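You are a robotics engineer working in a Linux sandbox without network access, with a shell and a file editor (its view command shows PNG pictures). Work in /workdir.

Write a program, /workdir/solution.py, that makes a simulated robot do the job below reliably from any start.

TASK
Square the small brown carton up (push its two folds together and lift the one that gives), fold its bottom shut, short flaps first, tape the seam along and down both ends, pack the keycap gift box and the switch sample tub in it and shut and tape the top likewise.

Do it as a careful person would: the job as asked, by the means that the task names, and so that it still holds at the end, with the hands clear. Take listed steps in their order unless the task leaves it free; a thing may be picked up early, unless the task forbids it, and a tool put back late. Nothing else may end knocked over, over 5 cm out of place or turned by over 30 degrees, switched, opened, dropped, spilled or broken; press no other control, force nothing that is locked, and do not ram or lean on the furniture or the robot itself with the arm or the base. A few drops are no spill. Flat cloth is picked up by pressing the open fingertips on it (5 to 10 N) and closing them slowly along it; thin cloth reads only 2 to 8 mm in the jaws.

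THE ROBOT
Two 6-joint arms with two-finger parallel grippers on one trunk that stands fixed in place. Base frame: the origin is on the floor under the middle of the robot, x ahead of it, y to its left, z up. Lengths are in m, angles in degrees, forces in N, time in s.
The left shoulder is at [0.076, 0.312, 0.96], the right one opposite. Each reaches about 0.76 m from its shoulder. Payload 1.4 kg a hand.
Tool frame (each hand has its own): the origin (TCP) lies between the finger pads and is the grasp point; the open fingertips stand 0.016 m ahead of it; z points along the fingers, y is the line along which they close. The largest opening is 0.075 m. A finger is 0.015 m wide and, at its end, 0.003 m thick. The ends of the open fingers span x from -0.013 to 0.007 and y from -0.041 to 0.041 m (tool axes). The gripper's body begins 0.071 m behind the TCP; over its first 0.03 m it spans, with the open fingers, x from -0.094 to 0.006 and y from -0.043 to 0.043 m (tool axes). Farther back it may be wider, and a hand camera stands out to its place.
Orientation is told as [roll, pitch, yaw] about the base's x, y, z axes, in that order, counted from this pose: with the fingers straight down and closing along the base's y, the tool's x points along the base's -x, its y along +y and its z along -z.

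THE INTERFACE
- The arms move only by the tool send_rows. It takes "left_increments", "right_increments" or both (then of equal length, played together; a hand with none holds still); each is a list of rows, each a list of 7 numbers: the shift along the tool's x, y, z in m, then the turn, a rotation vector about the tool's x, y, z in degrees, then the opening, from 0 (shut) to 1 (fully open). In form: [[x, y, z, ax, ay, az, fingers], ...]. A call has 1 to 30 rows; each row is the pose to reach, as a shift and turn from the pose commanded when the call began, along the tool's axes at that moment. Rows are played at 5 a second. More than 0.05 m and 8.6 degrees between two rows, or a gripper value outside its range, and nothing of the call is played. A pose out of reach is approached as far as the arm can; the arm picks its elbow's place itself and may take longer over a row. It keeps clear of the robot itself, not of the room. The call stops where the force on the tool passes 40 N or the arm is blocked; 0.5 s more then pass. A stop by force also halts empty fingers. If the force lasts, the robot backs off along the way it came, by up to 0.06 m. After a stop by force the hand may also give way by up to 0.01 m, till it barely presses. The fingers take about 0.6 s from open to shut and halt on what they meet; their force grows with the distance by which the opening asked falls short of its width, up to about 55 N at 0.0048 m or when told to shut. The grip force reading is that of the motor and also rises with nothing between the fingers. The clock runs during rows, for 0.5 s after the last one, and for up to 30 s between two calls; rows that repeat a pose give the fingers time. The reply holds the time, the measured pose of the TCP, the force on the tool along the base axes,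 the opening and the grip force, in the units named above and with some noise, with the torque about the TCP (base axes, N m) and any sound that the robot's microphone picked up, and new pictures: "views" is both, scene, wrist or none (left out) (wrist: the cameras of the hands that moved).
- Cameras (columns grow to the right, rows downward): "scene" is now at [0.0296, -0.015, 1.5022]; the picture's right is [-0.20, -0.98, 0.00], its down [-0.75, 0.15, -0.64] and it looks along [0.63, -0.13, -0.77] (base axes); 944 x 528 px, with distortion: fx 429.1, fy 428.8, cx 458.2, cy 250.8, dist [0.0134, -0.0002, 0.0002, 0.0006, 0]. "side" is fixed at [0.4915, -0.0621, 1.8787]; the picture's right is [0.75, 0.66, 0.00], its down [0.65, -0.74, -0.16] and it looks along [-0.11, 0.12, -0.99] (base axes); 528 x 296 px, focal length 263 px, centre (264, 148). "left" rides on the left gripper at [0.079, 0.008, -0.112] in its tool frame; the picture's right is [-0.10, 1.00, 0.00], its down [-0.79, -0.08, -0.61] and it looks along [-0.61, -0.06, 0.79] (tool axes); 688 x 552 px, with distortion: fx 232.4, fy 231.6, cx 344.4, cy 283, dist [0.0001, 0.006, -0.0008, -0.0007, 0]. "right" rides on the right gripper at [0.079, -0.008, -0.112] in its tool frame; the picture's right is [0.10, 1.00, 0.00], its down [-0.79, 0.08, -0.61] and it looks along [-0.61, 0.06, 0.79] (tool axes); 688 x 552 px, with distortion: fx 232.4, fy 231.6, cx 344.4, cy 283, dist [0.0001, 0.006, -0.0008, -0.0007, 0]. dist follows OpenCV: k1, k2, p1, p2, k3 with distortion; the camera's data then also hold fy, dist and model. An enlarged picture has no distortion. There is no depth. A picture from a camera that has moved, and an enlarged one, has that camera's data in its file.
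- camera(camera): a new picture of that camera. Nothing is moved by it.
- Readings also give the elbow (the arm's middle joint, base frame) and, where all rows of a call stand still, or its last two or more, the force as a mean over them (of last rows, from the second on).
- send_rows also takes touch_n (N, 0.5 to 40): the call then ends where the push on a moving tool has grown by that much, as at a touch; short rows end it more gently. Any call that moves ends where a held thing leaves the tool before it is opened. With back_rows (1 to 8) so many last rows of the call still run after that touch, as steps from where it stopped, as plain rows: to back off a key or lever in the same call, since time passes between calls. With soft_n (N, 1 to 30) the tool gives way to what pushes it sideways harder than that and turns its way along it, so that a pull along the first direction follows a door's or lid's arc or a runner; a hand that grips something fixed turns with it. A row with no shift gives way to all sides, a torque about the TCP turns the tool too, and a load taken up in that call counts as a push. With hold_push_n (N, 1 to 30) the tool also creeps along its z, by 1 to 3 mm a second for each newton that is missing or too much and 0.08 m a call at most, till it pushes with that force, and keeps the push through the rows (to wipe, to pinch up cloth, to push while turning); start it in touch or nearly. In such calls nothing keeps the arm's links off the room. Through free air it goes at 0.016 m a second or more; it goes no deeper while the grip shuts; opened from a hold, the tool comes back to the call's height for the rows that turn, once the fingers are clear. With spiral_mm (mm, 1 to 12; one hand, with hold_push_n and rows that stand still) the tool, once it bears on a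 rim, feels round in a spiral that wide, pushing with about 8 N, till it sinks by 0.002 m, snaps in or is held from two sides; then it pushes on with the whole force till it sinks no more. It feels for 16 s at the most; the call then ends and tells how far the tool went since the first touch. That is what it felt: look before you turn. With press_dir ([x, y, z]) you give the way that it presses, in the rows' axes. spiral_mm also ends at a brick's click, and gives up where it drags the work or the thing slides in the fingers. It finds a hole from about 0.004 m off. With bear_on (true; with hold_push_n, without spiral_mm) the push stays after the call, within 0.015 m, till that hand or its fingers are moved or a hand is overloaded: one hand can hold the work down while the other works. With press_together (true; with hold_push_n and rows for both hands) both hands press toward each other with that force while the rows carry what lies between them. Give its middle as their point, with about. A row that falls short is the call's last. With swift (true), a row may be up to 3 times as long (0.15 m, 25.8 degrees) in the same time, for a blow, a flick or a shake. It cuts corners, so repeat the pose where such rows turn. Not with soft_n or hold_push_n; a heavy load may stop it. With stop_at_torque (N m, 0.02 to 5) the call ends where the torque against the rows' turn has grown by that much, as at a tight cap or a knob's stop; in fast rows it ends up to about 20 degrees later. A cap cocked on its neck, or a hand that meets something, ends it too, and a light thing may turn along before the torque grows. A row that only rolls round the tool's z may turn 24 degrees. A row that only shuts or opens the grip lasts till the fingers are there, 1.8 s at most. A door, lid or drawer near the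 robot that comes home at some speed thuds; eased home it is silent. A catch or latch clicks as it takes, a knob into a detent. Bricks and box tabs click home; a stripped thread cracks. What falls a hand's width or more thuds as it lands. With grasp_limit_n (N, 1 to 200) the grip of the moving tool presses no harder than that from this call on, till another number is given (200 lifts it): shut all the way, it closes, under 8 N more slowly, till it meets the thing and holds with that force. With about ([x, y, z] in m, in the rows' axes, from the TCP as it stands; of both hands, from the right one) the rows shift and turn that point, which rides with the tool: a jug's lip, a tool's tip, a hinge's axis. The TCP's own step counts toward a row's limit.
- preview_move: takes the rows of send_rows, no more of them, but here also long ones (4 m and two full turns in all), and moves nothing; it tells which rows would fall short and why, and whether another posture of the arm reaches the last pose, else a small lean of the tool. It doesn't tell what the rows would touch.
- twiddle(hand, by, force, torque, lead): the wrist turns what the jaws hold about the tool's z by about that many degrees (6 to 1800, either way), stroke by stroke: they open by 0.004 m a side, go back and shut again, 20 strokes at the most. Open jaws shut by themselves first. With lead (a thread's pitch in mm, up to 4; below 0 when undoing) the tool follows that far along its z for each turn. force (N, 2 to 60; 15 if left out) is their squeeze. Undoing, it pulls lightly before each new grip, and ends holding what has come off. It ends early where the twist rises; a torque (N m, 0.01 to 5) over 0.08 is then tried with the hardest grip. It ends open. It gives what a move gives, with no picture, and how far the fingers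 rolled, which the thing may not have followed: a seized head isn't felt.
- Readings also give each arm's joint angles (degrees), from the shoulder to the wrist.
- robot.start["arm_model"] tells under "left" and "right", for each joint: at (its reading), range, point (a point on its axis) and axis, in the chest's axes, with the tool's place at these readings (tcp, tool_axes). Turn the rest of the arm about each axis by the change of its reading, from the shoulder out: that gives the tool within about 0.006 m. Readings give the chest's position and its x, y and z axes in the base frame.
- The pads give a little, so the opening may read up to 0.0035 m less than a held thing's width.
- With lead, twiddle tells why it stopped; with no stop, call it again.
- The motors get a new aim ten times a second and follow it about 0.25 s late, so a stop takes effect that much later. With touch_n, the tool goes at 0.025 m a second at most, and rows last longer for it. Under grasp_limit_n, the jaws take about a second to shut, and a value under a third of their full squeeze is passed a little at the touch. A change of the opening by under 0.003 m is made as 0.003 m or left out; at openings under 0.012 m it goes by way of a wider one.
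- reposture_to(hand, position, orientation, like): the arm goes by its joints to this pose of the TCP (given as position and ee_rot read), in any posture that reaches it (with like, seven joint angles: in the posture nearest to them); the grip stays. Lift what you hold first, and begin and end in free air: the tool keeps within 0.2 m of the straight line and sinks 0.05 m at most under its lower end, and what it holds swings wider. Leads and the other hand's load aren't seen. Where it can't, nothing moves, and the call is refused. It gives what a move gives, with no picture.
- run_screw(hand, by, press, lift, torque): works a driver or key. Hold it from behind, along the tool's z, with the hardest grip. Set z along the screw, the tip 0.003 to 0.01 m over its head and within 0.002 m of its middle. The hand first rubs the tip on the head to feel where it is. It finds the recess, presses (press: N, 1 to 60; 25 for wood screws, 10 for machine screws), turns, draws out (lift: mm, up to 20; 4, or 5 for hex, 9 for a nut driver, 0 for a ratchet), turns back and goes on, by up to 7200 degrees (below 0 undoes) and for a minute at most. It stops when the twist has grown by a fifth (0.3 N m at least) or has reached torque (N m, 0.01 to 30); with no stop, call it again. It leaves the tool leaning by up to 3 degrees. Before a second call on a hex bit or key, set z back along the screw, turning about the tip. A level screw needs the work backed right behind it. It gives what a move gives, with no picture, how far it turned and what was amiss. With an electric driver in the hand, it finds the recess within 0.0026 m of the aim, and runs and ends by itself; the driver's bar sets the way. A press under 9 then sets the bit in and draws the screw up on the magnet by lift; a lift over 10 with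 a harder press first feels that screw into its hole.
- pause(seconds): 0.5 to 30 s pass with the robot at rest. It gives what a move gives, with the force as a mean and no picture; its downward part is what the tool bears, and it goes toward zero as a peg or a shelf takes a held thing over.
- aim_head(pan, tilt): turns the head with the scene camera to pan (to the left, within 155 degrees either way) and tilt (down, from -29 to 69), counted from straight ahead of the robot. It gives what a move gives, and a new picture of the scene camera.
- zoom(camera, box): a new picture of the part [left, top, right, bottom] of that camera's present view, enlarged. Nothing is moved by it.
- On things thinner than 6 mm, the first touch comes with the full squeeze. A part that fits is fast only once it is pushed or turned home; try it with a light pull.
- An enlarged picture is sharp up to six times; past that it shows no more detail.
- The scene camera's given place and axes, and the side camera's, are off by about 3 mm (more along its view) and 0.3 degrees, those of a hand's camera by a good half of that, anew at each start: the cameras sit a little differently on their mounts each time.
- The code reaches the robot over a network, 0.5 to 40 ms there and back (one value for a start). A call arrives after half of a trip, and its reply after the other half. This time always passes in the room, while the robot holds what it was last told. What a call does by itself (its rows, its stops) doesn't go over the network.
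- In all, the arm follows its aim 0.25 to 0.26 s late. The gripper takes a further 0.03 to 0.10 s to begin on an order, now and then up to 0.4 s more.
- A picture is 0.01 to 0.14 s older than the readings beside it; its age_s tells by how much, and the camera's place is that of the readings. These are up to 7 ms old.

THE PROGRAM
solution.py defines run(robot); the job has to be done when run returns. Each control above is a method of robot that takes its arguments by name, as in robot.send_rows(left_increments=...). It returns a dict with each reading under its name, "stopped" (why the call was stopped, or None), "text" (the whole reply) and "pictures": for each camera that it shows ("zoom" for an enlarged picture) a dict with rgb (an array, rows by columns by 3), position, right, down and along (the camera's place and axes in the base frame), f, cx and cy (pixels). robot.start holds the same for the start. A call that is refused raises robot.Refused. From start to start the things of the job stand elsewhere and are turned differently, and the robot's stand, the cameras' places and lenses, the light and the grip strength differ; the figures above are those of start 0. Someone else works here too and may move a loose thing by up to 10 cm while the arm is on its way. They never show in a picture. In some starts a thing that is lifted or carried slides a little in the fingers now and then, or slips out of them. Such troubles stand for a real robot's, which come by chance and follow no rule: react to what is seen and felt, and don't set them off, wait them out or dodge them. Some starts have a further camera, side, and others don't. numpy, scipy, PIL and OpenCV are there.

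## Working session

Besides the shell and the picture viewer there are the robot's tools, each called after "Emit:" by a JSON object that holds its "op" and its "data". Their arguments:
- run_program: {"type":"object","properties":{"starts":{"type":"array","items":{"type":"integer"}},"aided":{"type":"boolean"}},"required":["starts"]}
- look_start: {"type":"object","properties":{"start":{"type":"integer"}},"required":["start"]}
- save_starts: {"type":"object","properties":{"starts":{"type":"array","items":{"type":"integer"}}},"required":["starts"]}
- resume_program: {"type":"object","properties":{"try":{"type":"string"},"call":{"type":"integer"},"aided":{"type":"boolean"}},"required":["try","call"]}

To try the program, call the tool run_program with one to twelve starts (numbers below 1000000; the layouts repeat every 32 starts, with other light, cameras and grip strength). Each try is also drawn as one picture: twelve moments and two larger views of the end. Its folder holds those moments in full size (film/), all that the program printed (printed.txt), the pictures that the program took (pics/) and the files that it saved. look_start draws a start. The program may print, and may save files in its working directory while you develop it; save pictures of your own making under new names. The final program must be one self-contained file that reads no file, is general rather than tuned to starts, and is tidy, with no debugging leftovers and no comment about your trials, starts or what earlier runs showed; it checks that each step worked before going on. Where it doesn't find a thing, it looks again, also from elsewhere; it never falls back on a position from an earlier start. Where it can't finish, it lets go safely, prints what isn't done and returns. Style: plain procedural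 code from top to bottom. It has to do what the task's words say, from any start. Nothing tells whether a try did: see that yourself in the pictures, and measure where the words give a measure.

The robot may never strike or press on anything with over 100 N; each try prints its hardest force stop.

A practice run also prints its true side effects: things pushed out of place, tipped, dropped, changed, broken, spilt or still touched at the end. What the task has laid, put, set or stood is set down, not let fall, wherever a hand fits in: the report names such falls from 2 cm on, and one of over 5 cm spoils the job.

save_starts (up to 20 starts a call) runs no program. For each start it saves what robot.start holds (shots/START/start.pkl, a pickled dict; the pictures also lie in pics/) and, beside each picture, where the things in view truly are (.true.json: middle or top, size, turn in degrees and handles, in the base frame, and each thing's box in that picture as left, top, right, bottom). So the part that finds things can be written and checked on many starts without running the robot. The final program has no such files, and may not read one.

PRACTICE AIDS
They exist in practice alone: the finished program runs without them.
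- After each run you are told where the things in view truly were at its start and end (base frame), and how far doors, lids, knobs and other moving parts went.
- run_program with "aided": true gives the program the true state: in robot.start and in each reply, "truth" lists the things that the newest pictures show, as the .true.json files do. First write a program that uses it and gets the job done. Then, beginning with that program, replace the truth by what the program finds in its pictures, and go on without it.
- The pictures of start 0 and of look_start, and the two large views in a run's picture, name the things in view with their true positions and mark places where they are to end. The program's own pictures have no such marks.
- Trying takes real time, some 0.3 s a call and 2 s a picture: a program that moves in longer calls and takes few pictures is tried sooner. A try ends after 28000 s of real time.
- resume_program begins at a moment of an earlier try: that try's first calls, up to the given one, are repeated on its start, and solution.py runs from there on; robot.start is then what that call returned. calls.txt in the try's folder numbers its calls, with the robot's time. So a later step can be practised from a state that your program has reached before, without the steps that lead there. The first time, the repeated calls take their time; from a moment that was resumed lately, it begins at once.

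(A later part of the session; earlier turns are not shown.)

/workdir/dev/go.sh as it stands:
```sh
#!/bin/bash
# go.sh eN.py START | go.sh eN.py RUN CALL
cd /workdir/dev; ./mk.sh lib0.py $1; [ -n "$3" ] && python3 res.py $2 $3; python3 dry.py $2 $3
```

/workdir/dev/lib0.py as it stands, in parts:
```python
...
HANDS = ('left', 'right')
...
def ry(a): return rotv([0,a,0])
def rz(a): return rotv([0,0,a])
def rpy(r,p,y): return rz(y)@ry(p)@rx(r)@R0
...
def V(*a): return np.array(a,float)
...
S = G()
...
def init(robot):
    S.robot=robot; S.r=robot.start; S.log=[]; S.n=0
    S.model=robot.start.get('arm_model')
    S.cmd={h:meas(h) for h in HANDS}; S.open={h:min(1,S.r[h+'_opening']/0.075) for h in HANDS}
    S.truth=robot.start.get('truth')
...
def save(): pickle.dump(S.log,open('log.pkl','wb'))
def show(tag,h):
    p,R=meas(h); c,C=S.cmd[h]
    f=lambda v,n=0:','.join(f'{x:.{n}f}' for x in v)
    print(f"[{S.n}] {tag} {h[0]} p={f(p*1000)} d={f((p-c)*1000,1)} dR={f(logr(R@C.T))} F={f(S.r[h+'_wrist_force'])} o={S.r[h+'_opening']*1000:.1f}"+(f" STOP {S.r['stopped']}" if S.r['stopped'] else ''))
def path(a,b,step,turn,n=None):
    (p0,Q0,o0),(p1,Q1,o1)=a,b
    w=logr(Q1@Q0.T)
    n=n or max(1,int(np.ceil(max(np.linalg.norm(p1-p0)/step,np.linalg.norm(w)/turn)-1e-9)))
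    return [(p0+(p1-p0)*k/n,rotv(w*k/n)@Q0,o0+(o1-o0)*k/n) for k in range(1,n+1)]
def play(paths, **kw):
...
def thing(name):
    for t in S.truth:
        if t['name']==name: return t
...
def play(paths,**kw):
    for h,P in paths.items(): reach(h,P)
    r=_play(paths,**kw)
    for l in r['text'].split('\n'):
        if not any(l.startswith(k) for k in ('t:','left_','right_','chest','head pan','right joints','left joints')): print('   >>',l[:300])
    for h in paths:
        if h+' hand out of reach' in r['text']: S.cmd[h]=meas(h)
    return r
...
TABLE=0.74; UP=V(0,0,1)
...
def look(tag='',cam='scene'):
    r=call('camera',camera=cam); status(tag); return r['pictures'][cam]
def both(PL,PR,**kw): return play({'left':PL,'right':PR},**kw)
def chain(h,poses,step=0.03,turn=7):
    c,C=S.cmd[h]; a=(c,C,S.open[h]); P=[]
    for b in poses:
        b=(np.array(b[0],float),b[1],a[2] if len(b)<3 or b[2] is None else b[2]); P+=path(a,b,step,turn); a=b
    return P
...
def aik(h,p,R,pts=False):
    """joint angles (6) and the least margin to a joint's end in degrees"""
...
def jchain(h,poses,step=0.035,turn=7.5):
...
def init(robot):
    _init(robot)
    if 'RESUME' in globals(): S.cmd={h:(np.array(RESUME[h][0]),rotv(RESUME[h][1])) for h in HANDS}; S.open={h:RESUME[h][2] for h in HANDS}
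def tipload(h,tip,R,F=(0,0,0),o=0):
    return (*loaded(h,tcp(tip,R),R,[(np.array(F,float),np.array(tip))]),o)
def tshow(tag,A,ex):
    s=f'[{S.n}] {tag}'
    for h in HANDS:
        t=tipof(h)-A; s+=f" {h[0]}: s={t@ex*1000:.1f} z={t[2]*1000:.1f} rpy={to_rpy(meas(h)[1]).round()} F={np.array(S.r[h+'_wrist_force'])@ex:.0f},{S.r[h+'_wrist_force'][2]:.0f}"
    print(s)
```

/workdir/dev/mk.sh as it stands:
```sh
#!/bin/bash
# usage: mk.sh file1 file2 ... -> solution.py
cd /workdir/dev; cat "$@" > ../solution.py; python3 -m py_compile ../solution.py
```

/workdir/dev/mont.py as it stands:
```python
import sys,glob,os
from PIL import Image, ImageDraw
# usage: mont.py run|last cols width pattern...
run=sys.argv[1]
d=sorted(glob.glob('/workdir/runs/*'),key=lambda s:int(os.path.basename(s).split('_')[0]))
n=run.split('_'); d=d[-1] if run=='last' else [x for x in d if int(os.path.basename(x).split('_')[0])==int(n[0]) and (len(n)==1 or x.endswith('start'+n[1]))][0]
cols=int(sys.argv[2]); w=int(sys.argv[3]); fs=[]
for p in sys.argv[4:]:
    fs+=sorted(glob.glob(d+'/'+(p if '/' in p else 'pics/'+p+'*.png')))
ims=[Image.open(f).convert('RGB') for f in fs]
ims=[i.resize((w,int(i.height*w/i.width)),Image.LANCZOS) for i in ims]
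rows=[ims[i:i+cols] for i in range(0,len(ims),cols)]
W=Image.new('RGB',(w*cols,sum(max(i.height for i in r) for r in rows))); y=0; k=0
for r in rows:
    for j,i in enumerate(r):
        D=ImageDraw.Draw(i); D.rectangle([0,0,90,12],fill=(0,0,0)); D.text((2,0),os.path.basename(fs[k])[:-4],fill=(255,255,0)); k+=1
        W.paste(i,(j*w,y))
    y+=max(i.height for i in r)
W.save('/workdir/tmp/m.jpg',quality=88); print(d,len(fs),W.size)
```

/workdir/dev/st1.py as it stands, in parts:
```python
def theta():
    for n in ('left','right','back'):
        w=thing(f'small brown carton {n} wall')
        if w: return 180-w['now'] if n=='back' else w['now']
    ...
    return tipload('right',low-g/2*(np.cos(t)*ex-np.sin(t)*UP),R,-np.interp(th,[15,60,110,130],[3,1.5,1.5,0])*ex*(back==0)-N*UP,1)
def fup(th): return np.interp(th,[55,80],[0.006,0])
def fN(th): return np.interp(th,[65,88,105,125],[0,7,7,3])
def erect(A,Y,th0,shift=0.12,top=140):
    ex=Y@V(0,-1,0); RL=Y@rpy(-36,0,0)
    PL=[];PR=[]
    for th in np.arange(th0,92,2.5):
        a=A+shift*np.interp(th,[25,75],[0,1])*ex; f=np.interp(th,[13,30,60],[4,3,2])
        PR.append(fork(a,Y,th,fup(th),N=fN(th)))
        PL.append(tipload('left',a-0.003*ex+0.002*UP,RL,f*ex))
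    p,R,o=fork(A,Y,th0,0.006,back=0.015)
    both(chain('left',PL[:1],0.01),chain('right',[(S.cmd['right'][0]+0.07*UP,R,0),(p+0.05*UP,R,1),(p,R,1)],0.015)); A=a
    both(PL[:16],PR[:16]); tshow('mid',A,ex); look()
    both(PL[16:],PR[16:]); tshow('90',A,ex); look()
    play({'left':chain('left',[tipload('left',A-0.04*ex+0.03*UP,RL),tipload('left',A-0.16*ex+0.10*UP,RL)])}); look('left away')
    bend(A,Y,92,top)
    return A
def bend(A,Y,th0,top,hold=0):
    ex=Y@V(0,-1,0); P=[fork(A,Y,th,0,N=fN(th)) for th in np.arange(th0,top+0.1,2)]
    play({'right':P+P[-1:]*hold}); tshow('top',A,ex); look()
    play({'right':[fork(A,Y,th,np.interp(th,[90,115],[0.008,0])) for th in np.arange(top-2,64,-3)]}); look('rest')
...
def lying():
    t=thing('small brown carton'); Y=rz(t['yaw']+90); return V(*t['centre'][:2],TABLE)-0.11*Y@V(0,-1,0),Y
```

```bash
cd /workdir/dev; python3 - <<'E'
s=open('st1.py').read()
s=s.replace("def fup(th): return np.interp(th,[55,80],[0.006,0])","def fup(th): return np.interp(th,[60,95],[0.006,0.001])")
s=s.replace("np.interp(th,[65,88,105,125],[0,7,7,3])","np.interp(th,[95,110,130],[0,4,3])")
s=s.replace("for th in np.arange(th0,92,2.5):","for th in np.linspace(th0,110,40):")
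s=s.replace("PL.append(tipload('left',a-0.003*ex+0.002*UP,RL,f*ex))","RL=Y@rpy(-np.interp(th,[70,105],[36,52]),0,0); PL.append(tipload('left',a+0.002*UP,RL,f*ex))")
s=s.replace("both(PL[:16],PR[:16])","both(PL[:20],PR[:20])").replace("both(PL[16:],PR[16:]); tshow('90'","both(PL[20:],PR[20:]); tshow('110'")
s=s.replace("tipload('left',A-0.04*ex+0.03*UP,RL),tipload('left',A-0.16*ex+0.10*UP,RL)","tipload('left',A-0.05*ex+0.02*UP,RL),tipload('left',A-0.16*ex+0.10*UP,Y@rpy(-38,0,0))")
s=s.replace("bend(A,Y,92,top)","bend(A,Y,112,top)")
open('st1.py','w').write(s)
E
cat > e7.py <<'E'
def run(robot):
    init(robot)
    try:
        erect(*lying(),max(theta(),15),top=140)
    finally:
        save()
E
./go.sh "st1.py e7.py" 27 12 | tail -5
```

```text
dry ok 11 calls 23 s; margins {'left': 35, 'right': 41}
```

Emit:
{"op": "resume_program", "data": {"try": "027_start3", "call": 12, "aided": true}}

```text
start 3: the program ran to its end; ended at 44 s after 11 calls; force stops 0; side effects: parcel carton back is still touched; picture: runs/030_start3/film.png
truly, at the start (base frame, m): small brown carton middle [0.407, -0.033, 0.742], turned -95.0 degrees; keycap gift box middle [0.382, 0.204, 0.758], turned -169.0 degrees; small brown carton inside top [0.363, -0.029, 0.818], turned -95.0 degrees; switch sample tub middle [0.513, 0.301, 0.761], turned 41.0 degrees; folded green t-shirt middle [0.386, 0.564, 0.77], turned -89.0 degrees; folded green t-shirt middle [0.383, 0.555, 0.75], turned -91.0 degrees; teal tape gun middle [0.473, -0.458, 0.769], turned -2.0 degrees; small brown carton right bottom flap middle [0.306, -0.21, 0.744], turned to -0.0 degrees (shut 90.0, open 0.0); small brown carton right wall middle [0.391, -0.218, 0.744], turned to 2.0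 degrees (shut 90.0, open 0.0); small brown carton back bottom flap middle [0.306, -0.175, 0.751], turned to 0.0 degrees (shut 90.0, open 0.0); small brown carton back wall middle [0.394, -0.183, 0.751], turned to 178.0 degrees (shut 90.0, open 0.0); small brown carton back top flap middle [0.483, -0.19, 0.751], turned to 0.0 degrees (shut 90.0, open 0.0)
truly, at the end (base frame, m): small brown carton middle [0.399, -0.133, 0.742], turned -98.0 degrees; keycap gift box middle [0.382, 0.204, 0.758], turned -169.0 degrees; small brown carton inside top [0.355, -0.127, 0.818], turned -98.0 degrees; switch sample tub middle [0.513, 0.301, 0.761], turned 41.0 degrees; small brown carton right wall middle [0.382, -0.258, 0.817], turned to 79.2 degrees (shut 90.0, open 0.0); small brown carton back wall middle [0.395, -0.161, 0.893], turned to 100.8 degrees (shut 90.0, open 0.0); small brown carton right bottom flap middle [0.298, -0.246, 0.817], turned to -0.0 degrees (shut 90.0, open 0.0); small brown carton right top flap middle [0.466, -0.269, 0.817], turned to -0.0 degrees (shut 90.0, open 0.0); small brown carton back bottom flap middle [0.307, -0.149, 0.893], turned to 0.0 degrees (shut 90.0, open 0.0); small brown carton back top flap middle [0.483, -0.173, 0.893], turned to 0.0 degrees (shut 90.0, open 0.0); small brown carton left wall middle [0.412, -0.036, 0.818], turned to 79.2 degrees (shut 90.0, open 0.0); small brown carton left bottom flap middle [0.328, -0.024, 0.818], turned to 0.0 degrees (shut 90.0, open 0.0); small brown carton left top flap middle [0.496, -0.048, 0.818], turned to 0.0 degrees (shut 90.0, open 0.0); small brown carton front bottom flap middle [0.311, -0.121, 0.742], turned to 0.1 degrees (shut 90.0, open 0.0); small brown carton front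 top flap middle [0.487, -0.145, 0.742], turned to 0.0 degrees (shut 90.0, open 0.0); teal tape gun middle [0.473, -0.458, 0.769], turned -2.0 degrees
truly, parts that move: small brown carton right bottom flap turns from 90 (shut) to 0 (open) degrees: -0 at the start, -0 to -0 on the way, -0 at the end; small brown carton right wall turns from 90 (shut) to 0 (open) degrees: 2 at the start, 2 to 135 on the way, 79.2 at the end; small brown carton back bottom flap turns from 90 (shut) to 0 (open) degrees: 0 at the start, 0 to 0 on the way, 0 at the end; small brown carton back wall turns from 90 (shut) to 0 (open) degrees: 178 at the start, 45 to 178 on the way, 100.8 at the end; small brown carton back top flap turns from 90 (shut) to 0 (open) degrees: 0 at the start, 0 to 0 on the way, 0 at the end; small brown carton left wall turns from 90 (shut) to 0 (open) degrees: 17 at the start, 16.5 to 135 on the way, 79.2 at the end; small brown carton left bottom flap turns from 90 (shut) to 0 (open) degrees: 0 at the start, 0 to 0 on the way, 0 at the end; small brown carton left top flap turns from 90 (shut) to 0 (open) degrees: 0 at the start, 0 to 0 on the way, 0 at the end
[2] mid l: s=-32.8 z=2.4 rpy=[-36.  -0.  -6.] F=-3,-1 r: s=223.9 z=134.4 rpy=[ 15. -15. -10.] F=2,1
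[3]  C=402,-105,742 y-97 t0 Kw=121.6 Lw=58.4 Rw=58.4
[4] 110 l: s=0.8 z=2.5 rpy=[-52.  -1.  -6.] F=-3,2 r: s=140.3 z=139.4 rpy=[ 17. -19. -11.] F=2,3
[5]  C=398,-138,743 y-98 t1 Kw=70.4 Lw=109.6 Rw=109.6
[7] left away C=398,-136,742 y-98 t0 Kw=71.8 Lw=108.2 Rw=108.2
[8] top l: s=-160.1 z=99.8 rpy=[-38.   0.  -6.] F=0,-0 r: s=94.0 z=100.0 rpy=[ 17. -19. -11.] F=8,22
[9]  C=398,-135,742 y-98 t0 Kw=45.0 Lw=135.0 Rw=135.0
[11] rest C=399,-133,742 y-98 t0 Kw=100.8 Lw=79.2 Rw=79.2
```

```bash
cd /workdir/dev
cat s1.py s2.py | head -60; cat dry.py; python3 - <<'E'
import pickle,json
L=pickle.load(open('/workdir/runs/030_start3/log.pkl','rb'))
for t in L[-1][3]['truth']: print(json.dumps(t)[:400])
E
```

```text
from off import *
import lib0, itertools
def gp(roller,Gm,GAv,gu,flip):
    R=Gm@rpy(0,-GAv,0)@(rz(180) if flip else np.eye(3))
    return np.array(roller)+Gm@(V(gu,-0.0175,-0.005)-ROLLER),R
res=[]
for flip in (0,1):
 for GAv in (0,15,30,45):
  best=[]
  for a in range(0,360,15):
    d=V(np.cos(np.radians(a)),np.sin(np.radians(a)),0)
    for cx in (0.36,0.42,0.48):
      for cy in (-0.3,-0.2,-0.1,0,0.1):
        w=99
        for zt in (0.843,0.92):
          c=V(cx,cy,zt)
          for (off,dz,psis) in ((-0.125,-0.04,(-20,-10,0)),(-0.11,0.012,(-20,-10,0,10,20)),(0,0.012,(0,15,30,45)),(0.11,0.012,(30,45,60)),(0.125,-0.05,(45,60,75))):
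            w=min(w,max(aik('right',*gp(c+off*d+dz*UP,gunframe(d,psi),GAv,-0.055,flip))[1] for psi in psis))
            if w<-15: break
          if w<-15: break
        best.append((round(w),a,cx,cy))
  best.sort(reverse=True); print(flip,GAv,best[:9])
from off import *
def jac(h,q):
    p0,R0_=afk(h,q); J=np.zeros((6,6))
    for i in range(6):
        d=np.zeros(6); d[i]=0.01; p,R=afk(h,q+d); J[:3,i]=(p-p0)/np.radians(0.01); J[3:,i]=logr(R@R0_.T)/0.01
    return J
rows=[]
for run,prev in ((15,None),(18,(15,12)),(16,(15,12)),(7,None),(8,None),(11,None),(9,None)):
    L=pickle.load(open(rundir(run)+'/log.pkl','rb'))
    s=int(rundir(run).split('start')[-1]); st=pickle.load(open(f'/workdir/shots/{s}/start.pkl','rb'))
    if prev: L=[l for l in pickle.load(open(rundir(prev[0])+'/log.pkl','rb')) if l[0]<=prev[1]]+L
    cmd={h:(np.array(st[h+'_position']),rpy(*st[h+'_ee_rot'])) for h in HANDS}
    for n,name,kw,r,dt in L:
        if name!='send_rows': continue
        if r['stopped'] or 'out of reach' in r['text']: break
        for h in HANDS:
            w=kw.get(h+'_increments')
            if w: p,R=cmd[h]; cmd[h]=(p+R@w[-1][:3],R@rotv(w[-1][3:6]))
            else: continue
            qc=aik(h,*cmd[h])[0]; qm=aik(h,np.array(r[h+'_position']),rpy(*r[h+'_ee_rot']))[0]
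            tau=jac(h,qm).T@np.r_[r[h+'_wrist_force'],r[h+'_torque']]
            rows.append((run,n,qm-qc,tau))
            if run in (18,) and h=='right': print(run,n,h[0],(qm-qc).round(2),tau.round(2))
D=np.array([r[2] for r in rows]); T=np.array([r[3] for r in rows])
for i in range(6):
    k=np.polyfit(D[:,i],T[:,i],1); print(i,k,np.std(T[:,i]-np.polyval(k,D[:,i])),D[:,i].std())
import matplotlib; matplotlib.use('Agg'); import matplotlib.pyplot as plt
f,a=plt.subplots(2,3,figsize=(13,7))
for i in range(6): a.flat[i].scatter(D[:,i],T[:,i],c=[r[0] for r in rows],s=12); a.flat[i].grid()
plt.tight_layout(); plt.savefig('/workdir/tmp/m.jpg',dpi=80)
"""Kinematic dry run of solution.py: dry.py START  or  dry.py RUN CALL (state from that run's log)"""
import sys,runpy,json,copy,io,contextlib
from off import *
class Refused(Exception): pass
class Fake:
    Refused=Refused
    def __init__(s,st): s.start=st; s.r=dict(st); s.n=0; s.pose={h:(np.array(st[h+'_position']),rpy(*st[h+'_ee_rot'])) for h in HANDS}; s.t=0; s.trace=[]
    def rep(s):
        s.n+=1; r=dict(s.r); r['text']='t: 0'; r['t']=round(s.t,1)
        for h in HANDS:
            r[h+'_position']=list(s.pose[h][0]); r[h+'_ee_rot']=list(to_rpy(s.pose[h][1])); q=aik(h,*s.pose[h])[0]; r[h+'_joint angles']=list(np.insert(q,2,0))
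        r['pictures']=dict(s.start['pictures']); r['pictures']['zoom']=r['pictures']['scene']; return r
    def send_rows(s,**k):
        for h in HANDS:
            rows=k.get(h+'_increments')
            if rows is None: continue
            assert 1<=len(rows)<=30
            p,R=s.pose[h]; a=np.zeros(3); A=np.eye(3); f=3 if k.get('swift') else 1
            for w in rows:
                b=np.array(w[:3]); B=rotv(w[3:6])
                if np.linalg.norm(b-a)>0.05*f or np.linalg.norm(logr(B@A.T))>8.6*f: raise Refused('step too long')
                a,A=b,B; s.trace.append((h,p+R@a,R@A,w[6]))
            s.pose[h]=(p+R@a,R@A); s.r[h+'_opening']=w[6]*0.075; n=len(rows)
        s.t+=n*0.2+0.5
        return s.rep()
    def reposture_to(s,hand,position,orientation,**k): s.pose[hand]=(np.array(position),rpy(*orientation)); return s.rep()
    def __getattr__(s,n): return lambda **k: s.rep()
if len(sys.argv)==2:
    n=sys.argv[1]; st=pickle.load(open(f'/workdir/shots/{n}/start.pkl','rb')); T={}
    for f in glob.glob(f'/workdir/shots/{n}/pics/*.true.json'):
        for t in json.load(open(f))['things']: T[t['name']]=t
    st['truth']=list(T.values())
else:
    from res import state
    st,cmd=state(sys.argv[1],int(sys.argv[2]))
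os.chdir('/workdir/tmp'); f=Fake(st); buf=io.StringIO()
try:
    with contextlib.redirect_stdout(buf): runpy.run_path('/workdir/solution.py')['run'](f)
    print('dry ok',f.n,'calls',round(f.t),'s; margins',{h:round(min([aik(*t[:3])[1] for t in f.trace if t[0]==h] or [99])) for h in HANDS})
except Exception as e:
    import traceback; print('\n'.join(buf.getvalue().split('\n')[-4:])); print(''.join(l for l in traceback.format_exc().splitlines(True) if 'solution' in l),repr(e)); sys.exit(1)
{"name": "small brown carton", "centre": [0.399, -0.133, 0.742], "size": [0.22, 0.101, 0.004], "yaw": -98.0, "tilt": 0, "foot_top_z": [0.74, 0.743]}
{"name": "keycap gift box", "centre": [0.382, 0.204, 0.758], "size": [0.11, 0.052, 0.036], "yaw": -169.0, "tilt": 0, "foot_top_z": [0.74, 0.776]}
{"name": "small brown carton inside", "top": [0.355, -0.127, 0.818], "size": [0.208, 0.138], "yaw": -98.0}
{"name": "switch sample tub", "centre": [0.513, 0.301, 0.761], "size": [0.053, 0.053, 0.042], "yaw": 41.0, "tilt": 0, "foot_top_z": [0.74, 0.782]}
{"name": "small brown carton right wall", "centre": [0.382, -0.258, 0.817], "moves": "turns", "axis": [-0.99, 0.14, 0.0], "pivot": [0.384, -0.242, 0.743], "now": 79.2, "shut_open": [90.0, 0.0]}
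{"name": "small brown carton back wall", "centre": [0.395, -0.161, 0.893], "moves": "turns", "axis": [-0.99, 0.14, 0.0], "pivot": [0.38, -0.27, 0.891], "now": 100.8, "shut_open": [90.0, 0.0]}
{"name": "small brown carton right bottom flap", "centre": [0.298, -0.246, 0.817], "handles": [[0.269, -0.237, 0.793]], "moves": "turns", "axis": [0.03, 0.19, -0.98], "pivot": [0.335, -0.251, 0.817], "now": -0.0, "shut_open": [90.0, 0.0]}
{"name": "small brown carton back bottom flap", "centre": [0.307, -0.149, 0.893], "handles": [[0.273, -0.18, 0.893]], "moves": "turns", "axis": [-0.14, -0.99, 0.0], "pivot": [0.345, -0.154, 0.893], "now": 0.0, "shut_open": [90.0, 0.0]}
{"name": "small brown carton back top flap", "centre": [0.483, -0.173, 0.893], "handles": [[0.513, -0.177, 0.893]], "moves": "turns", "axis": [0.14, 0.99, 0.0], "pivot": [0.445, -0.168, 0.893], "now": 0.0, "shut_open": [90.0, 0.0]}
{"name": "small brown carton left wall", "centre": [0.412, -0.036, 0.818], "moves": "turns", "axis": [-0.99, 0.14, 0.0], "pivot": [0.41, -0.052, 0.891], "now": 79.2, "shut_open": [90.0, 0.0]}
{"name": "small brown carton left bottom flap", "centre": [0.328, -0.024, 0.818], "handles": [[0.298, -0.025, 0.841]], "moves": "turns", "axis": [-0.03, -0.19, 0.98], "pivot": [0.366, -0.03, 0.818], "now": 0.0, "shut_open": [90.0, 0.0]}
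{"name": "small brown carton left top flap", "centre": [0.496, -0.048, 0.818], "handles": [[0.526, -0.052, 0.818]], "moves": "turns", "axis": [0.03, 0.19, -0.98], "pivot": [0.459, -0.042, 0.818], "now": 0.0, "shut_open": [90.0, 0.0]}
{"name": "small brown carton front bottom flap", "centre": [0.311, -0.121, 0.742], "handles": [[0.286, -0.081, 0.742]], "moves": "turns", "axis": [0.14, 0.99, 0.0], "pivot": [0.349, -0.126, 0.742], "now": 0.1, "shut_open": [90.0, 0.0]}
{"name": "small brown carton front top flap", "centre": [0.487, -0.145, 0.742], "handles": [[0.516, -0.149, 0.742]], "moves": "turns", "axis": [-0.14, -0.99, 0.0], "pivot": [0.449, -0.14, 0.742], "now": 0.0, "shut_open": [90.0, 0.0]}
{"name": "teal tape gun", "centre": [0.473, -0.458, 0.769], "size": [0.307, 0.125, 0.058], "yaw": -2.0, "tilt": 0, "foot_top_z": [0.74, 0.798], "handles": [[0.379, -0.472, 0.769]]}
{"name": "macro pad leaflet", "centre": [0.671, -0.15, 0.873], "size": [0.42, 0.193, 0.265], "yaw": 90.0, "tilt": 0, "foot_top_z": [0.74, 1.005]}
```

```bash
cd /workdir/dev; python3 mont.py 30 2 780 '*scene'
```

```text
/workdir/runs/030_start3 6 (1560, 1308)
```

View /workdir/tmp/m.jpg

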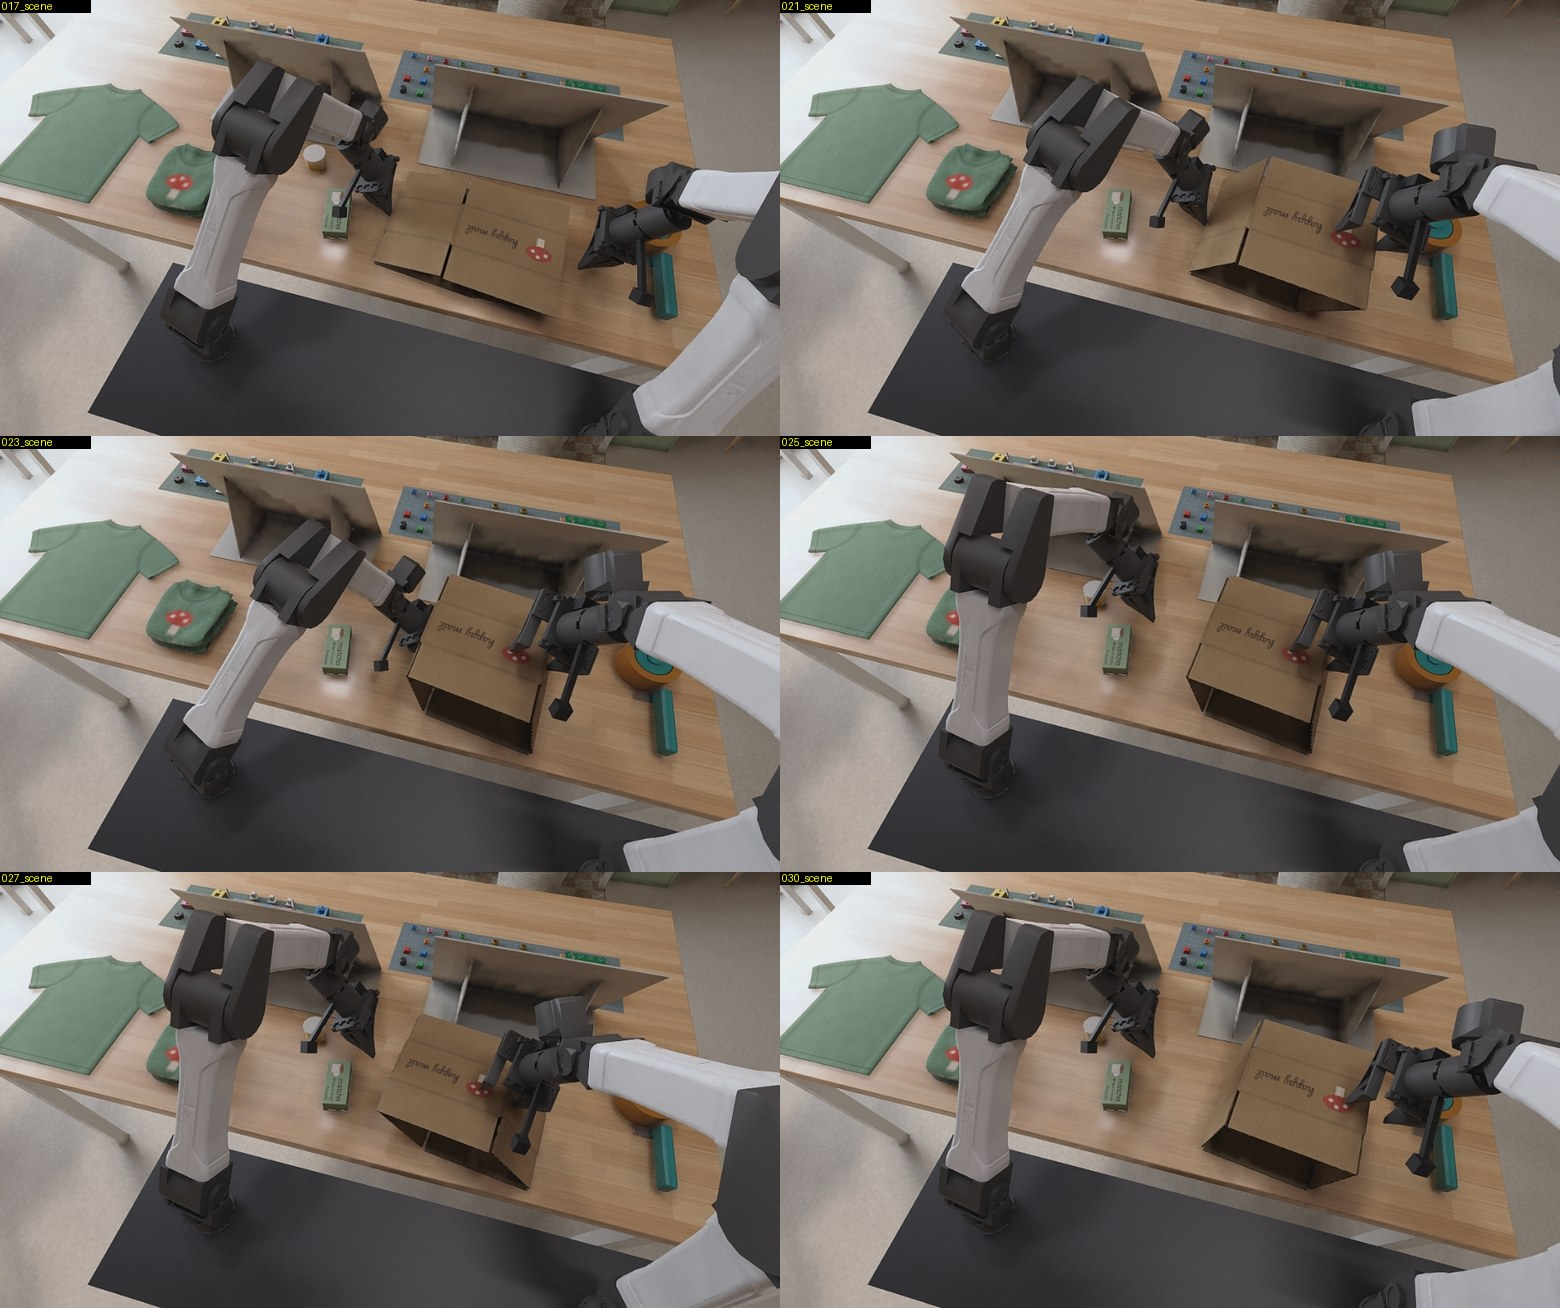

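```bash
cd /workdir/dev; cat > geo.py <<'E'
from off import *
def handpts(h,p,R,o=1):
    """spheres (x,y,z,r) round the hand and arm; the first 2 are the fingertips"""
    w=0.0375*o; L=[(-0.003,s*(w+0.0015),0.014,0.002) for s in (-1,1)]
    for s in (-1,1):
        for k in (0.3,0.6,1.0):
            y=s*min(0.043,w+0.003+0.02*k)
            L+=[(0.006,y,0.016-0.087*k,0.0),(-0.013-0.081*k,y,0.016-0.087*k,0.0)]
        L+=[(0.006,s*0.043,-0.1,0),(-0.094,s*0.043,-0.1,0),(-0.044,s*0.043,-0.071,0),(0.006,s*0.043,-0.071,0),(-0.094,s*0.043,-0.071,0)]
    L+=[(-0.044,0,-0.125,0.036),(0.079,0,-0.112,0.018),(0.04,0,-0.12,0.008)]
    L=np.array(L); P=p+L[:,:3]@R.T; q,m,a=aik(h,p,R,True)
    arm=[(*a[3],0.045),(*a[2],0.045)]+[(*(a[2]+(a[1]-a[2])*k),0.04) for k in (0.25,0.5,0.75,1)]+[(*(a[1]+(a[0]-a[1])*k),0.045) for k in (0.33,0.66)]
    return np.vstack([np.c_[P,L[:,3]],arm]),m
def boxd(P,c,Q,half):
    d=np.abs((P[:,:3]-c)@Q)-half
    return np.linalg.norm(np.maximum(d,0),axis=1)+np.minimum(d.max(1),0)-P[:,3]
def room(P,edge):
    t=np.where(P[:,0]+P[:,3]>edge,P[:,2]-P[:,3]-TABLE,1)
    lf=boxd(P,V(edge+0.46,0,0.87),np.eye(3),V(0.085,1,0.135))
    pl=boxd(P[:-2],V(0,0,0.85),np.eye(3),V(0.155,0.4,0.043))
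    return min(t.min(),lf.min(),pl.min())
def apart(P,Q): return (np.linalg.norm(P[:,None,:3]-Q[None,:,:3],axis=2)-P[:,None,3]-Q[None,:,3]).min()
E
cat > s3.py <<'E'
from geo import *
def pose(h,c,Y,al,be,sg):
    inw=Y@V(0,-1 if h=='left' else 1,0); Q=Y@ry(al); y=Q@V(1,0,0); dn=Q@V(0,0,-1)
    z=np.cos(np.radians(be))*inw+np.sin(np.radians(be))*dn; y=y*sg
    R=np.column_stack([np.cross(y,z),y,z]); return c-0.11*inw-0.016*z,R
for name,z0,z1,rot,half,off in (('up',0.817,0.866,90,V(0.1255,0.11,0.075),0),('down',0.866,0.817,-90,V(0.1255,0.11,0.075),0),('down+',0.866,0.817,90,V(0.1255,0.11,0.075),0),('last',0.817,0.81,90,V(0.1255,0.11,0.075),0),('last-',0.817,0.81,-90,V(0.1255,0.11,0.075),0)):
  for h in HANDS:
    res=[]
    for sg in (1,-1):
      for a0 in range(-120,121,10):
        tot=[];bs=[]
        for k in (0,0.25,0.5,0.75,1):
            best=(-99,0)
            for be in (15,25,35,45,55):
                w=99
                for edge in (0.23,0.33):
                    c=V(edge+0.16-(edge-0.23)*0.3,0,z0+(z1-z0)*k+0.06*(0<k<1)); p,R=pose(h,c,np.eye(3),a0+rot*k,be,sg); P,m=handpts(h,p,R)
                    wall=(np.abs(P[2:,1])-P[2:,3]-0.11)[:-6].min()
                    w=min(w,m,room(P,edge)*1000,wall*3000)
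                best=max(best,(w,be))
            tot.append(best[0]); bs.append(best[1])
        res.append((round(min(tot)),sg,a0,bs))
    res.sort(reverse=True); print(name,h,res[:4])
E
time python3 s3.py
```

```text
up left [(14, -1, -60, [25, 35, 35, 35, 25]), (11, -1, -50, [35, 35, 35, 25, 15]), (6, -1, -70, [15, 35, 35, 35, 35]), (1, 1, -50, [25, 25, 25, 25, 15])]
up right [(14, 1, -60, [25, 35, 35, 35, 25]), (11, 1, -50, [35, 35, 35, 25, 15]), (6, 1, -70, [15, 35, 35, 35, 35]), (1, -1, -50, [25, 25, 25, 25, 15])]
down left [(14, -1, 30, [25, 35, 35, 35, 25]), (11, -1, 40, [15, 25, 35, 35, 35]), (6, -1, 20, [35, 35, 35, 35, 15]), (1, 1, 40, [15, 25, 25, 25, 25])]
down right [(14, 1, 30, [25, 35, 35, 35, 25]), (11, 1, 40, [15, 25, 35, 35, 35]), (6, 1, 20, [35, 35, 35, 35, 15]), (1, -1, 40, [15, 25, 25, 25, 25])]
down+ left [(17, -1, -60, [25, 35, 35, 35, 35]), (14, 1, -60, [15, 25, 25, 25, 25]), (13, -1, -70, [15, 35, 35, 35, 35]), (10, -1, -50, [35, 35, 35, 35, 25])]
down+ right [(17, 1, -60, [25, 35, 35, 35, 35]), (14, -1, -60, [15, 25, 25, 25, 25]), (13, 1, -70, [15, 35, 35, 35, 35]), (10, 1, -50, [35, 35, 35, 35, 25])]
last left [(14, -1, -60, [25, 35, 35, 35, 35]), (8, 1, -50, [25, 25, 25, 25, 15]), (6, -1, -70, [15, 35, 35, 35, 35]), (5, -1, -50, [35, 35, 35, 35, 25])]
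last right [(14, 1, -60, [25, 35, 35, 35, 35]), (8, -1, -50, [25, 25, 25, 25, 15]), (6, 1, -70, [15, 35, 35, 35, 35]), (5, 1, -50, [35, 35, 35, 35, 25])]
last- left [(10, -1, 40, [25, 35, 35, 35, 45]), (9, -1, 30, [35, 35, 35, 35, 25]), (7, 1, 40, [15, 25, 25, 25, 25]), (5, -1, 20, [35, 35, 35, 35, 15])]
last- right [(10, 1, 40, [25, 35, 35, 35, 45]), (9, 1, 30, [35, 35, 35, 35, 25]), (7, -1, 40, [15, 25, 25, 25, 25]), (5, 1, 20, [35, 35, 35, 35, 15])]
real	0m5.281s
user	0m5.305s
sys	0m0.083s
```

```bash
cd /workdir/dev; cat > st2.py <<'E'
def flank(h,c,Q,al,be,gap=0.0,F=0.0,W=0.0):
    """hand on an end wall; Q: carton heading (y to its left end), al: turn about that axis"""
    sg=-1 if h=='left' else 1; inw=Q@V(0,sg,0); A=Q@ry(al); y=A[:,0]*sg
    z=np.cos(np.radians(be))*inw-np.sin(np.radians(be))*A[:,2]; R=np.column_stack([np.cross(y,z),y,z])
    return tipload(h,c-(0.112+gap)*inw-0.007*R[:,0],R,F*inw+W*UP,1)
def turnover(c0,y0,c1,y1,a0=-58,rot=90,F=6,top=0.91):
    be=lambda a:np.interp(a,[-60,-40,10,35],[27,34,34,28])
    P=lambda h,c,y,a,**k:flank(h,c,rz(y),a,be(a),**k)
    play({h:jchain(h,[P(h,c0+0.12*UP,y0,a0,gap=0.06)]) for h in HANDS})
    play({h:chain(h,[P(h,c0,y0,a0,gap=0.03),P(h,c0,y0,a0,gap=0.008)],0.02) for h in HANDS}); look('beside')
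    play({h:chain(h,[P(h,c0,y0,a0,F=F)],0.003) for h in HANDS}); look('held'); [show('held',h) for h in HANDS]
    W=[]
    for k in np.linspace(0,1,27)[1:]:
        s=np.interp(k,[0.15,0.85],[0,1]); c=c0+(c1-c0)*s; a=a0+rot*s
        c[2]=np.interp(k,[0,0.12,0.3,0.7,0.88,1],[c0[2],c0[2]+0.04,top,top,c1[2]+0.025,c1[2]+0.01]); W.append((c,y0+(y1-y0)*s,a))
    play({h:[P(h,*w,F=F,W=0.45) for w in W[:13]] for h in HANDS}); look('half')
    play({h:[P(h,*w,F=F,W=0.45) for w in W[13:]] for h in HANDS}); look('over'); a=a0+rot
    play({h:chain(h,[P(h,c1-0.003*UP,y1,a,F=F)],0.003) for h in HANDS}); look('down'); [show('down',h) for h in HANDS]
    play({h:chain(h,[P(h,c1,y1,a,gap=0.01)],0.004)+path(P(h,c1,y1,a,gap=0.01),P(h,c1+0.1*UP,y1,a-20,gap=0.06),0.03,7) for h in HANDS}); look('free')
E
cat > e7.py <<'E'
def run(robot):
    init(robot)
    try:
        A,Y=lying(); ex=Y@V(0,-1,0); th=np.radians(theta()); c=A+(0.11+0.075*np.cos(th))*ex+0.077*UP
        play({'right':chain('right',[(S.cmd['right'][0]+0.04*UP+0.05*ex,S.cmd['right'][1])])})
        turnover(c,thing('small brown carton')['yaw']+90,V(0.43,-0.03,TABLE+0.1255),0)
        for t in S.truth: print(t['name'],t.get('centre'),t.get('pivot'),t.get('axis'),t.get('now'))
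    finally:
        save()
E
./go.sh "st1.py st2.py e7.py" 30 11 | tail -5; tail -3 ../runs/030_start3/calls.txt | cut -c1-150
```

```text
dry ok 14 calls 17 s; margins {'left': 11, 'right': 2}
21 38.8 s camera
22 44.3 s send_rows
23 44.3 s camera
```

```bash
cd /workdir/dev; ./go.sh "st1.py st2.py e7.py" 30 23 | tail -5
```

```text
dry ok 14 calls 18 s; margins {'left': 10, 'right': 2}
```

Emit:
{"op": "resume_program", "data": {"try": "030_start3", "call": 23, "aided": true}}

```text
start 3: the program ran to its end; ended at 62 s after 14 calls; force stops 0; side effects: none; picture: runs/031_start3/film.png
truly, at the start (base frame, m): small brown carton middle [0.407, -0.033, 0.742], turned -95.0 degrees; keycap gift box middle [0.382, 0.204, 0.758], turned -169.0 degrees; small brown carton inside top [0.363, -0.029, 0.818], turned -95.0 degrees; switch sample tub middle [0.513, 0.301, 0.761], turned 41.0 degrees; folded green t-shirt middle [0.386, 0.564, 0.77], turned -89.0 degrees; folded green t-shirt middle [0.383, 0.555, 0.75], turned -91.0 degrees; teal tape gun middle [0.473, -0.458, 0.769], turned -2.0 degrees; small brown carton right bottom flap middle [0.306, -0.21, 0.744], turned to -0.0 degrees (shut 90.0, open 0.0); small brown carton right wall middle [0.391, -0.218, 0.744], turned to 2.0 degrees (shut 90.0, open 0.0); small brown carton back bottom flap middle [0.306, -0.175, 0.751], turned to 0.0 degrees (shut 90.0, open 0.0); small brown carton back wall middle [0.394, -0.183, 0.751], turned to 178.0 degrees (shut 90.0, open 0.0); small brown carton back top flap middle [0.483, -0.19, 0.751], turned to 0.0 degrees (shut 90.0, open 0.0)
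truly, at the end (base frame, m): small brown carton middle [0.397, -0.066, 0.742], turned -96.0 degrees; keycap gift box middle [0.382, 0.204, 0.758], turned -169.0 degrees; small brown carton inside top [0.352, -0.061, 0.818], turned -96.0 degrees; switch sample tub middle [0.513, 0.301, 0.761], turned 41.0 degrees; small brown carton back top flap middle [0.482, -0.102, 0.892], turned to 1.4 degrees (shut 90.0, open 0.0); small brown carton back wall middle [0.394, -0.093, 0.893], turned to 100.7 degrees (shut 90.0, open 0.0); small brown carton right top flap middle [0.468, -0.2, 0.817], turned to -1.0 degrees (shut 90.0, open 0.0); small brown carton right wall middle [0.384, -0.191, 0.817], turned to 79.3 degrees (shut 90.0, open 0.0); small brown carton back bottom flap middle [0.305, -0.084, 0.893], turned to 0.1 degrees (shut 90.0, open 0.0); small brown carton left wall middle [0.407, 0.032, 0.818], turned to 79.3 degrees (shut 90.0, open 0.0); small brown carton right bottom flap middle [0.299, -0.182, 0.817], turned to 0.0 degrees (shut 90.0, open 0.0); small brown carton left top flap middle [0.491, 0.023, 0.818], turned to 0.2 degrees (shut 90.0, open 0.0); small brown carton left bottom flap middle [0.322, 0.041, 0.818], turned to -0.0 degrees (shut 90.0, open 0.0); small brown carton front top flap middle [0.485, -0.075, 0.742], turned to 1.1 degrees (shut 90.0, open 0.0); macro pad leaflet middle [0.671, -0.15, 0.873], turned 90.0 degrees; small brown carton front bottom flap middle [0.308, -0.057, 0.742], turned to 0.8 degrees (shut 90.0, open 0.0)
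truly, parts that move: small brown carton right bottom flap turns from 90 (shut) to 0 (open) degrees: -0 at the start, -0 to -0 on the way, 0 at the end; small brown carton right wall turns from 90 (shut) to 0 (open) degrees: 2 at the start, 2 to 135 on the way, 79.3 at the end; small brown carton back bottom flap turns from 90 (shut) to 0 (open) degrees: 0 at the start, 0 to 0.1 on the way, 0.1 at the end; small brown carton back wall turns from 90 (shut) to 0 (open) degrees: 178 at the start, 45 to 178 on the way, 100.7 at the end; small brown carton back top flap turns from 90 (shut) to 0 (open) degrees: 0 at the start, 0 to 6.2 on the way, 1.4 at the end; small brown carton left wall turns from 90 (shut) to 0 (open) degrees: 17 at the start, 16.5 to 135 on the way, 79.3 at the end; small brown carton left bottom flap turns from 90 (shut) to 0 (open) degrees: 0 at the start, 0 to 0 on the way, -0 at the end; small brown carton left top flap turns from 90 (shut) to 0 (open) degrees: 0 at the start, 0 to 0.2 on the way, 0.2 at the end
[4] beside C=399,-133,742 y-98 t0 Kw=100.9 Lw=79.1 Rw=79.1
[6] held C=395,-144,742 y-97 t0 Kw=91.4 Lw=88.6 Rw=88.6
[6] held l p=410,-21,825 d=2.1,1.5,3.9 dR=-0,-1,1 F=0,5,1 o=74.8
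[6] held r p=376,-273,821 d=1.7,-2.1,0.9 dR=-0,-2,-0 F=-2,-6,4 o=74.8
[8] half C=399,-65,742 y-97 t0 Fbf=0.8 Ftf=1.1 Kw=104.2 Lw=75.8 Rw=75.8
[10] over C=400,-65,746 y-97 t5 Fbf=0.8 Ktf=6.2 Ftf=5.2 Kw=81.1 Lw=98.9 Rw=98.9
[12] down C=400,-65,747 y-97 t5 Fbf=0.8 Ktf=5.4 Ftf=5.2 Kw=79.8 Lw=100.2 Rw=100.2
[12] down l p=431,95,868 d=-0.2,0.3,-0.0 dR=-0,0,0 F=-4,-0,2 o=74.8
[12] down r p=451,-148,918 d=19.2,6.8,50.1 dR=12,-5,-6 F=-2,4,29 o=73.7
[14] free C=397,-66,742 y-96 t0 Fbf=0.8 Ktf=1.4 Ftf=1.1 Rtf=-1.0 Kw=100.7 Lw=79.3 Rw=79.3
small brown carton [0.397, -0.066, 0.742] None None None
keycap gift box [0.382, 0.204, 0.758] None None None
small brown carton inside None None None None
switch sample tub [0.513, 0.301, 0.761] None None None
small brown carton back top flap [0.482, -0.102, 0.892] [0.444, -0.098, 0.893] [0.1, 0.99, 0.0] 1.4
small brown carton back wall [0.394, -0.093, 0.893] [0.383, -0.203, 0.891] [-0.99, 0.1, 0.0] 100.7
small brown carton right top flap [0.468, -0.2, 0.817] [0.43, -0.195, 0.817] [-0.02, -0.18, 0.98] -1.0
small brown carton right wall [0.384, -0.191, 0.817] [0.385, -0.175, 0.743] [-0.99, 0.1, 0.0] 79.3
small brown carton back bottom flap [0.305, -0.084, 0.893] [0.343, -0.088, 0.893] [-0.1, -0.99, 0.0] 0.1
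small brown carton left wall [0.407, 0.032, 0.818] [0.405, 0.016, 0.891] [-0.99, 0.1, 0.0] 79.3
small brown carton right bottom flap [0.299, -0.182, 0.817] [0.337, -0.186, 0.817] [0.02, 0.18, -0.98] 0.0
small brown carton left top flap [0.491, 0.023, 0.818] [0.453, 0.027, 0.818] [0.02, 0.18, -0.98] 0.2
small brown carton left bottom flap [0.322, 0.041, 0.818] [0.36, 0.037, 0.818] [-0.02, -0.18, 0.98] -0.0
small brown carton front top flap [0.485, -0.075, 0.742] [0.447, -0.071, 0.742] [-0.1, -0.99, 0.0] 1.1
macro pad leaflet [0.671, -0.15, 0.873] None None None
small brown carton front bottom flap [0.308, -0.057, 0.742] [0.346, -0.06, 0.742] [0.1, 0.99, 0.0] 0.8
```

```bash
cd /workdir/dev; python3 mont.py last 3 430 '*scene'
```

```text
/workdir/runs/031_start3 7 (1290, 720)
```

View /workdir/tmp/m.jpg

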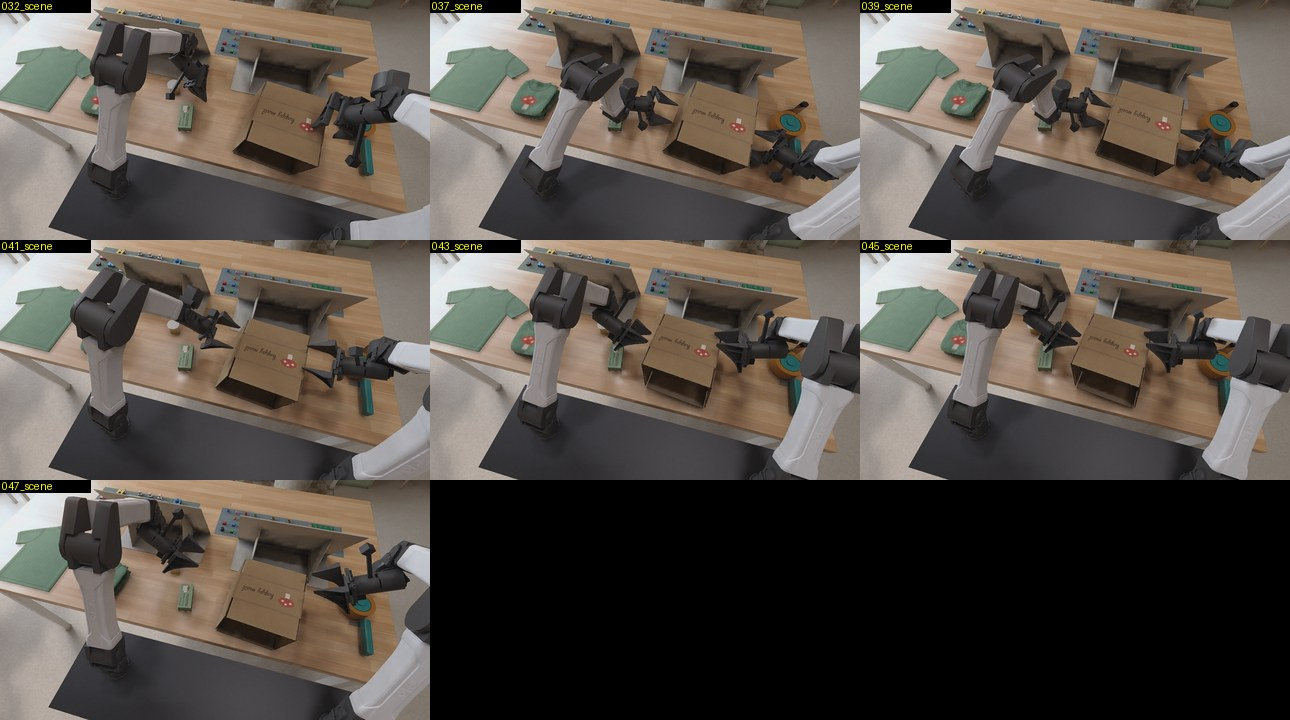

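```bash
cd /workdir/dev; sed -i 's/F=6,top=0.91/F=15,top=0.91/' st2.py; sed -i "s/^        for t in S.truth: print.*$//" e7.py; ./go.sh "st1.py st2.py e7.py" 30 23 | tail -5
```

```text
dry ok 14 calls 19 s; margins {'left': 10, 'right': 2}
```

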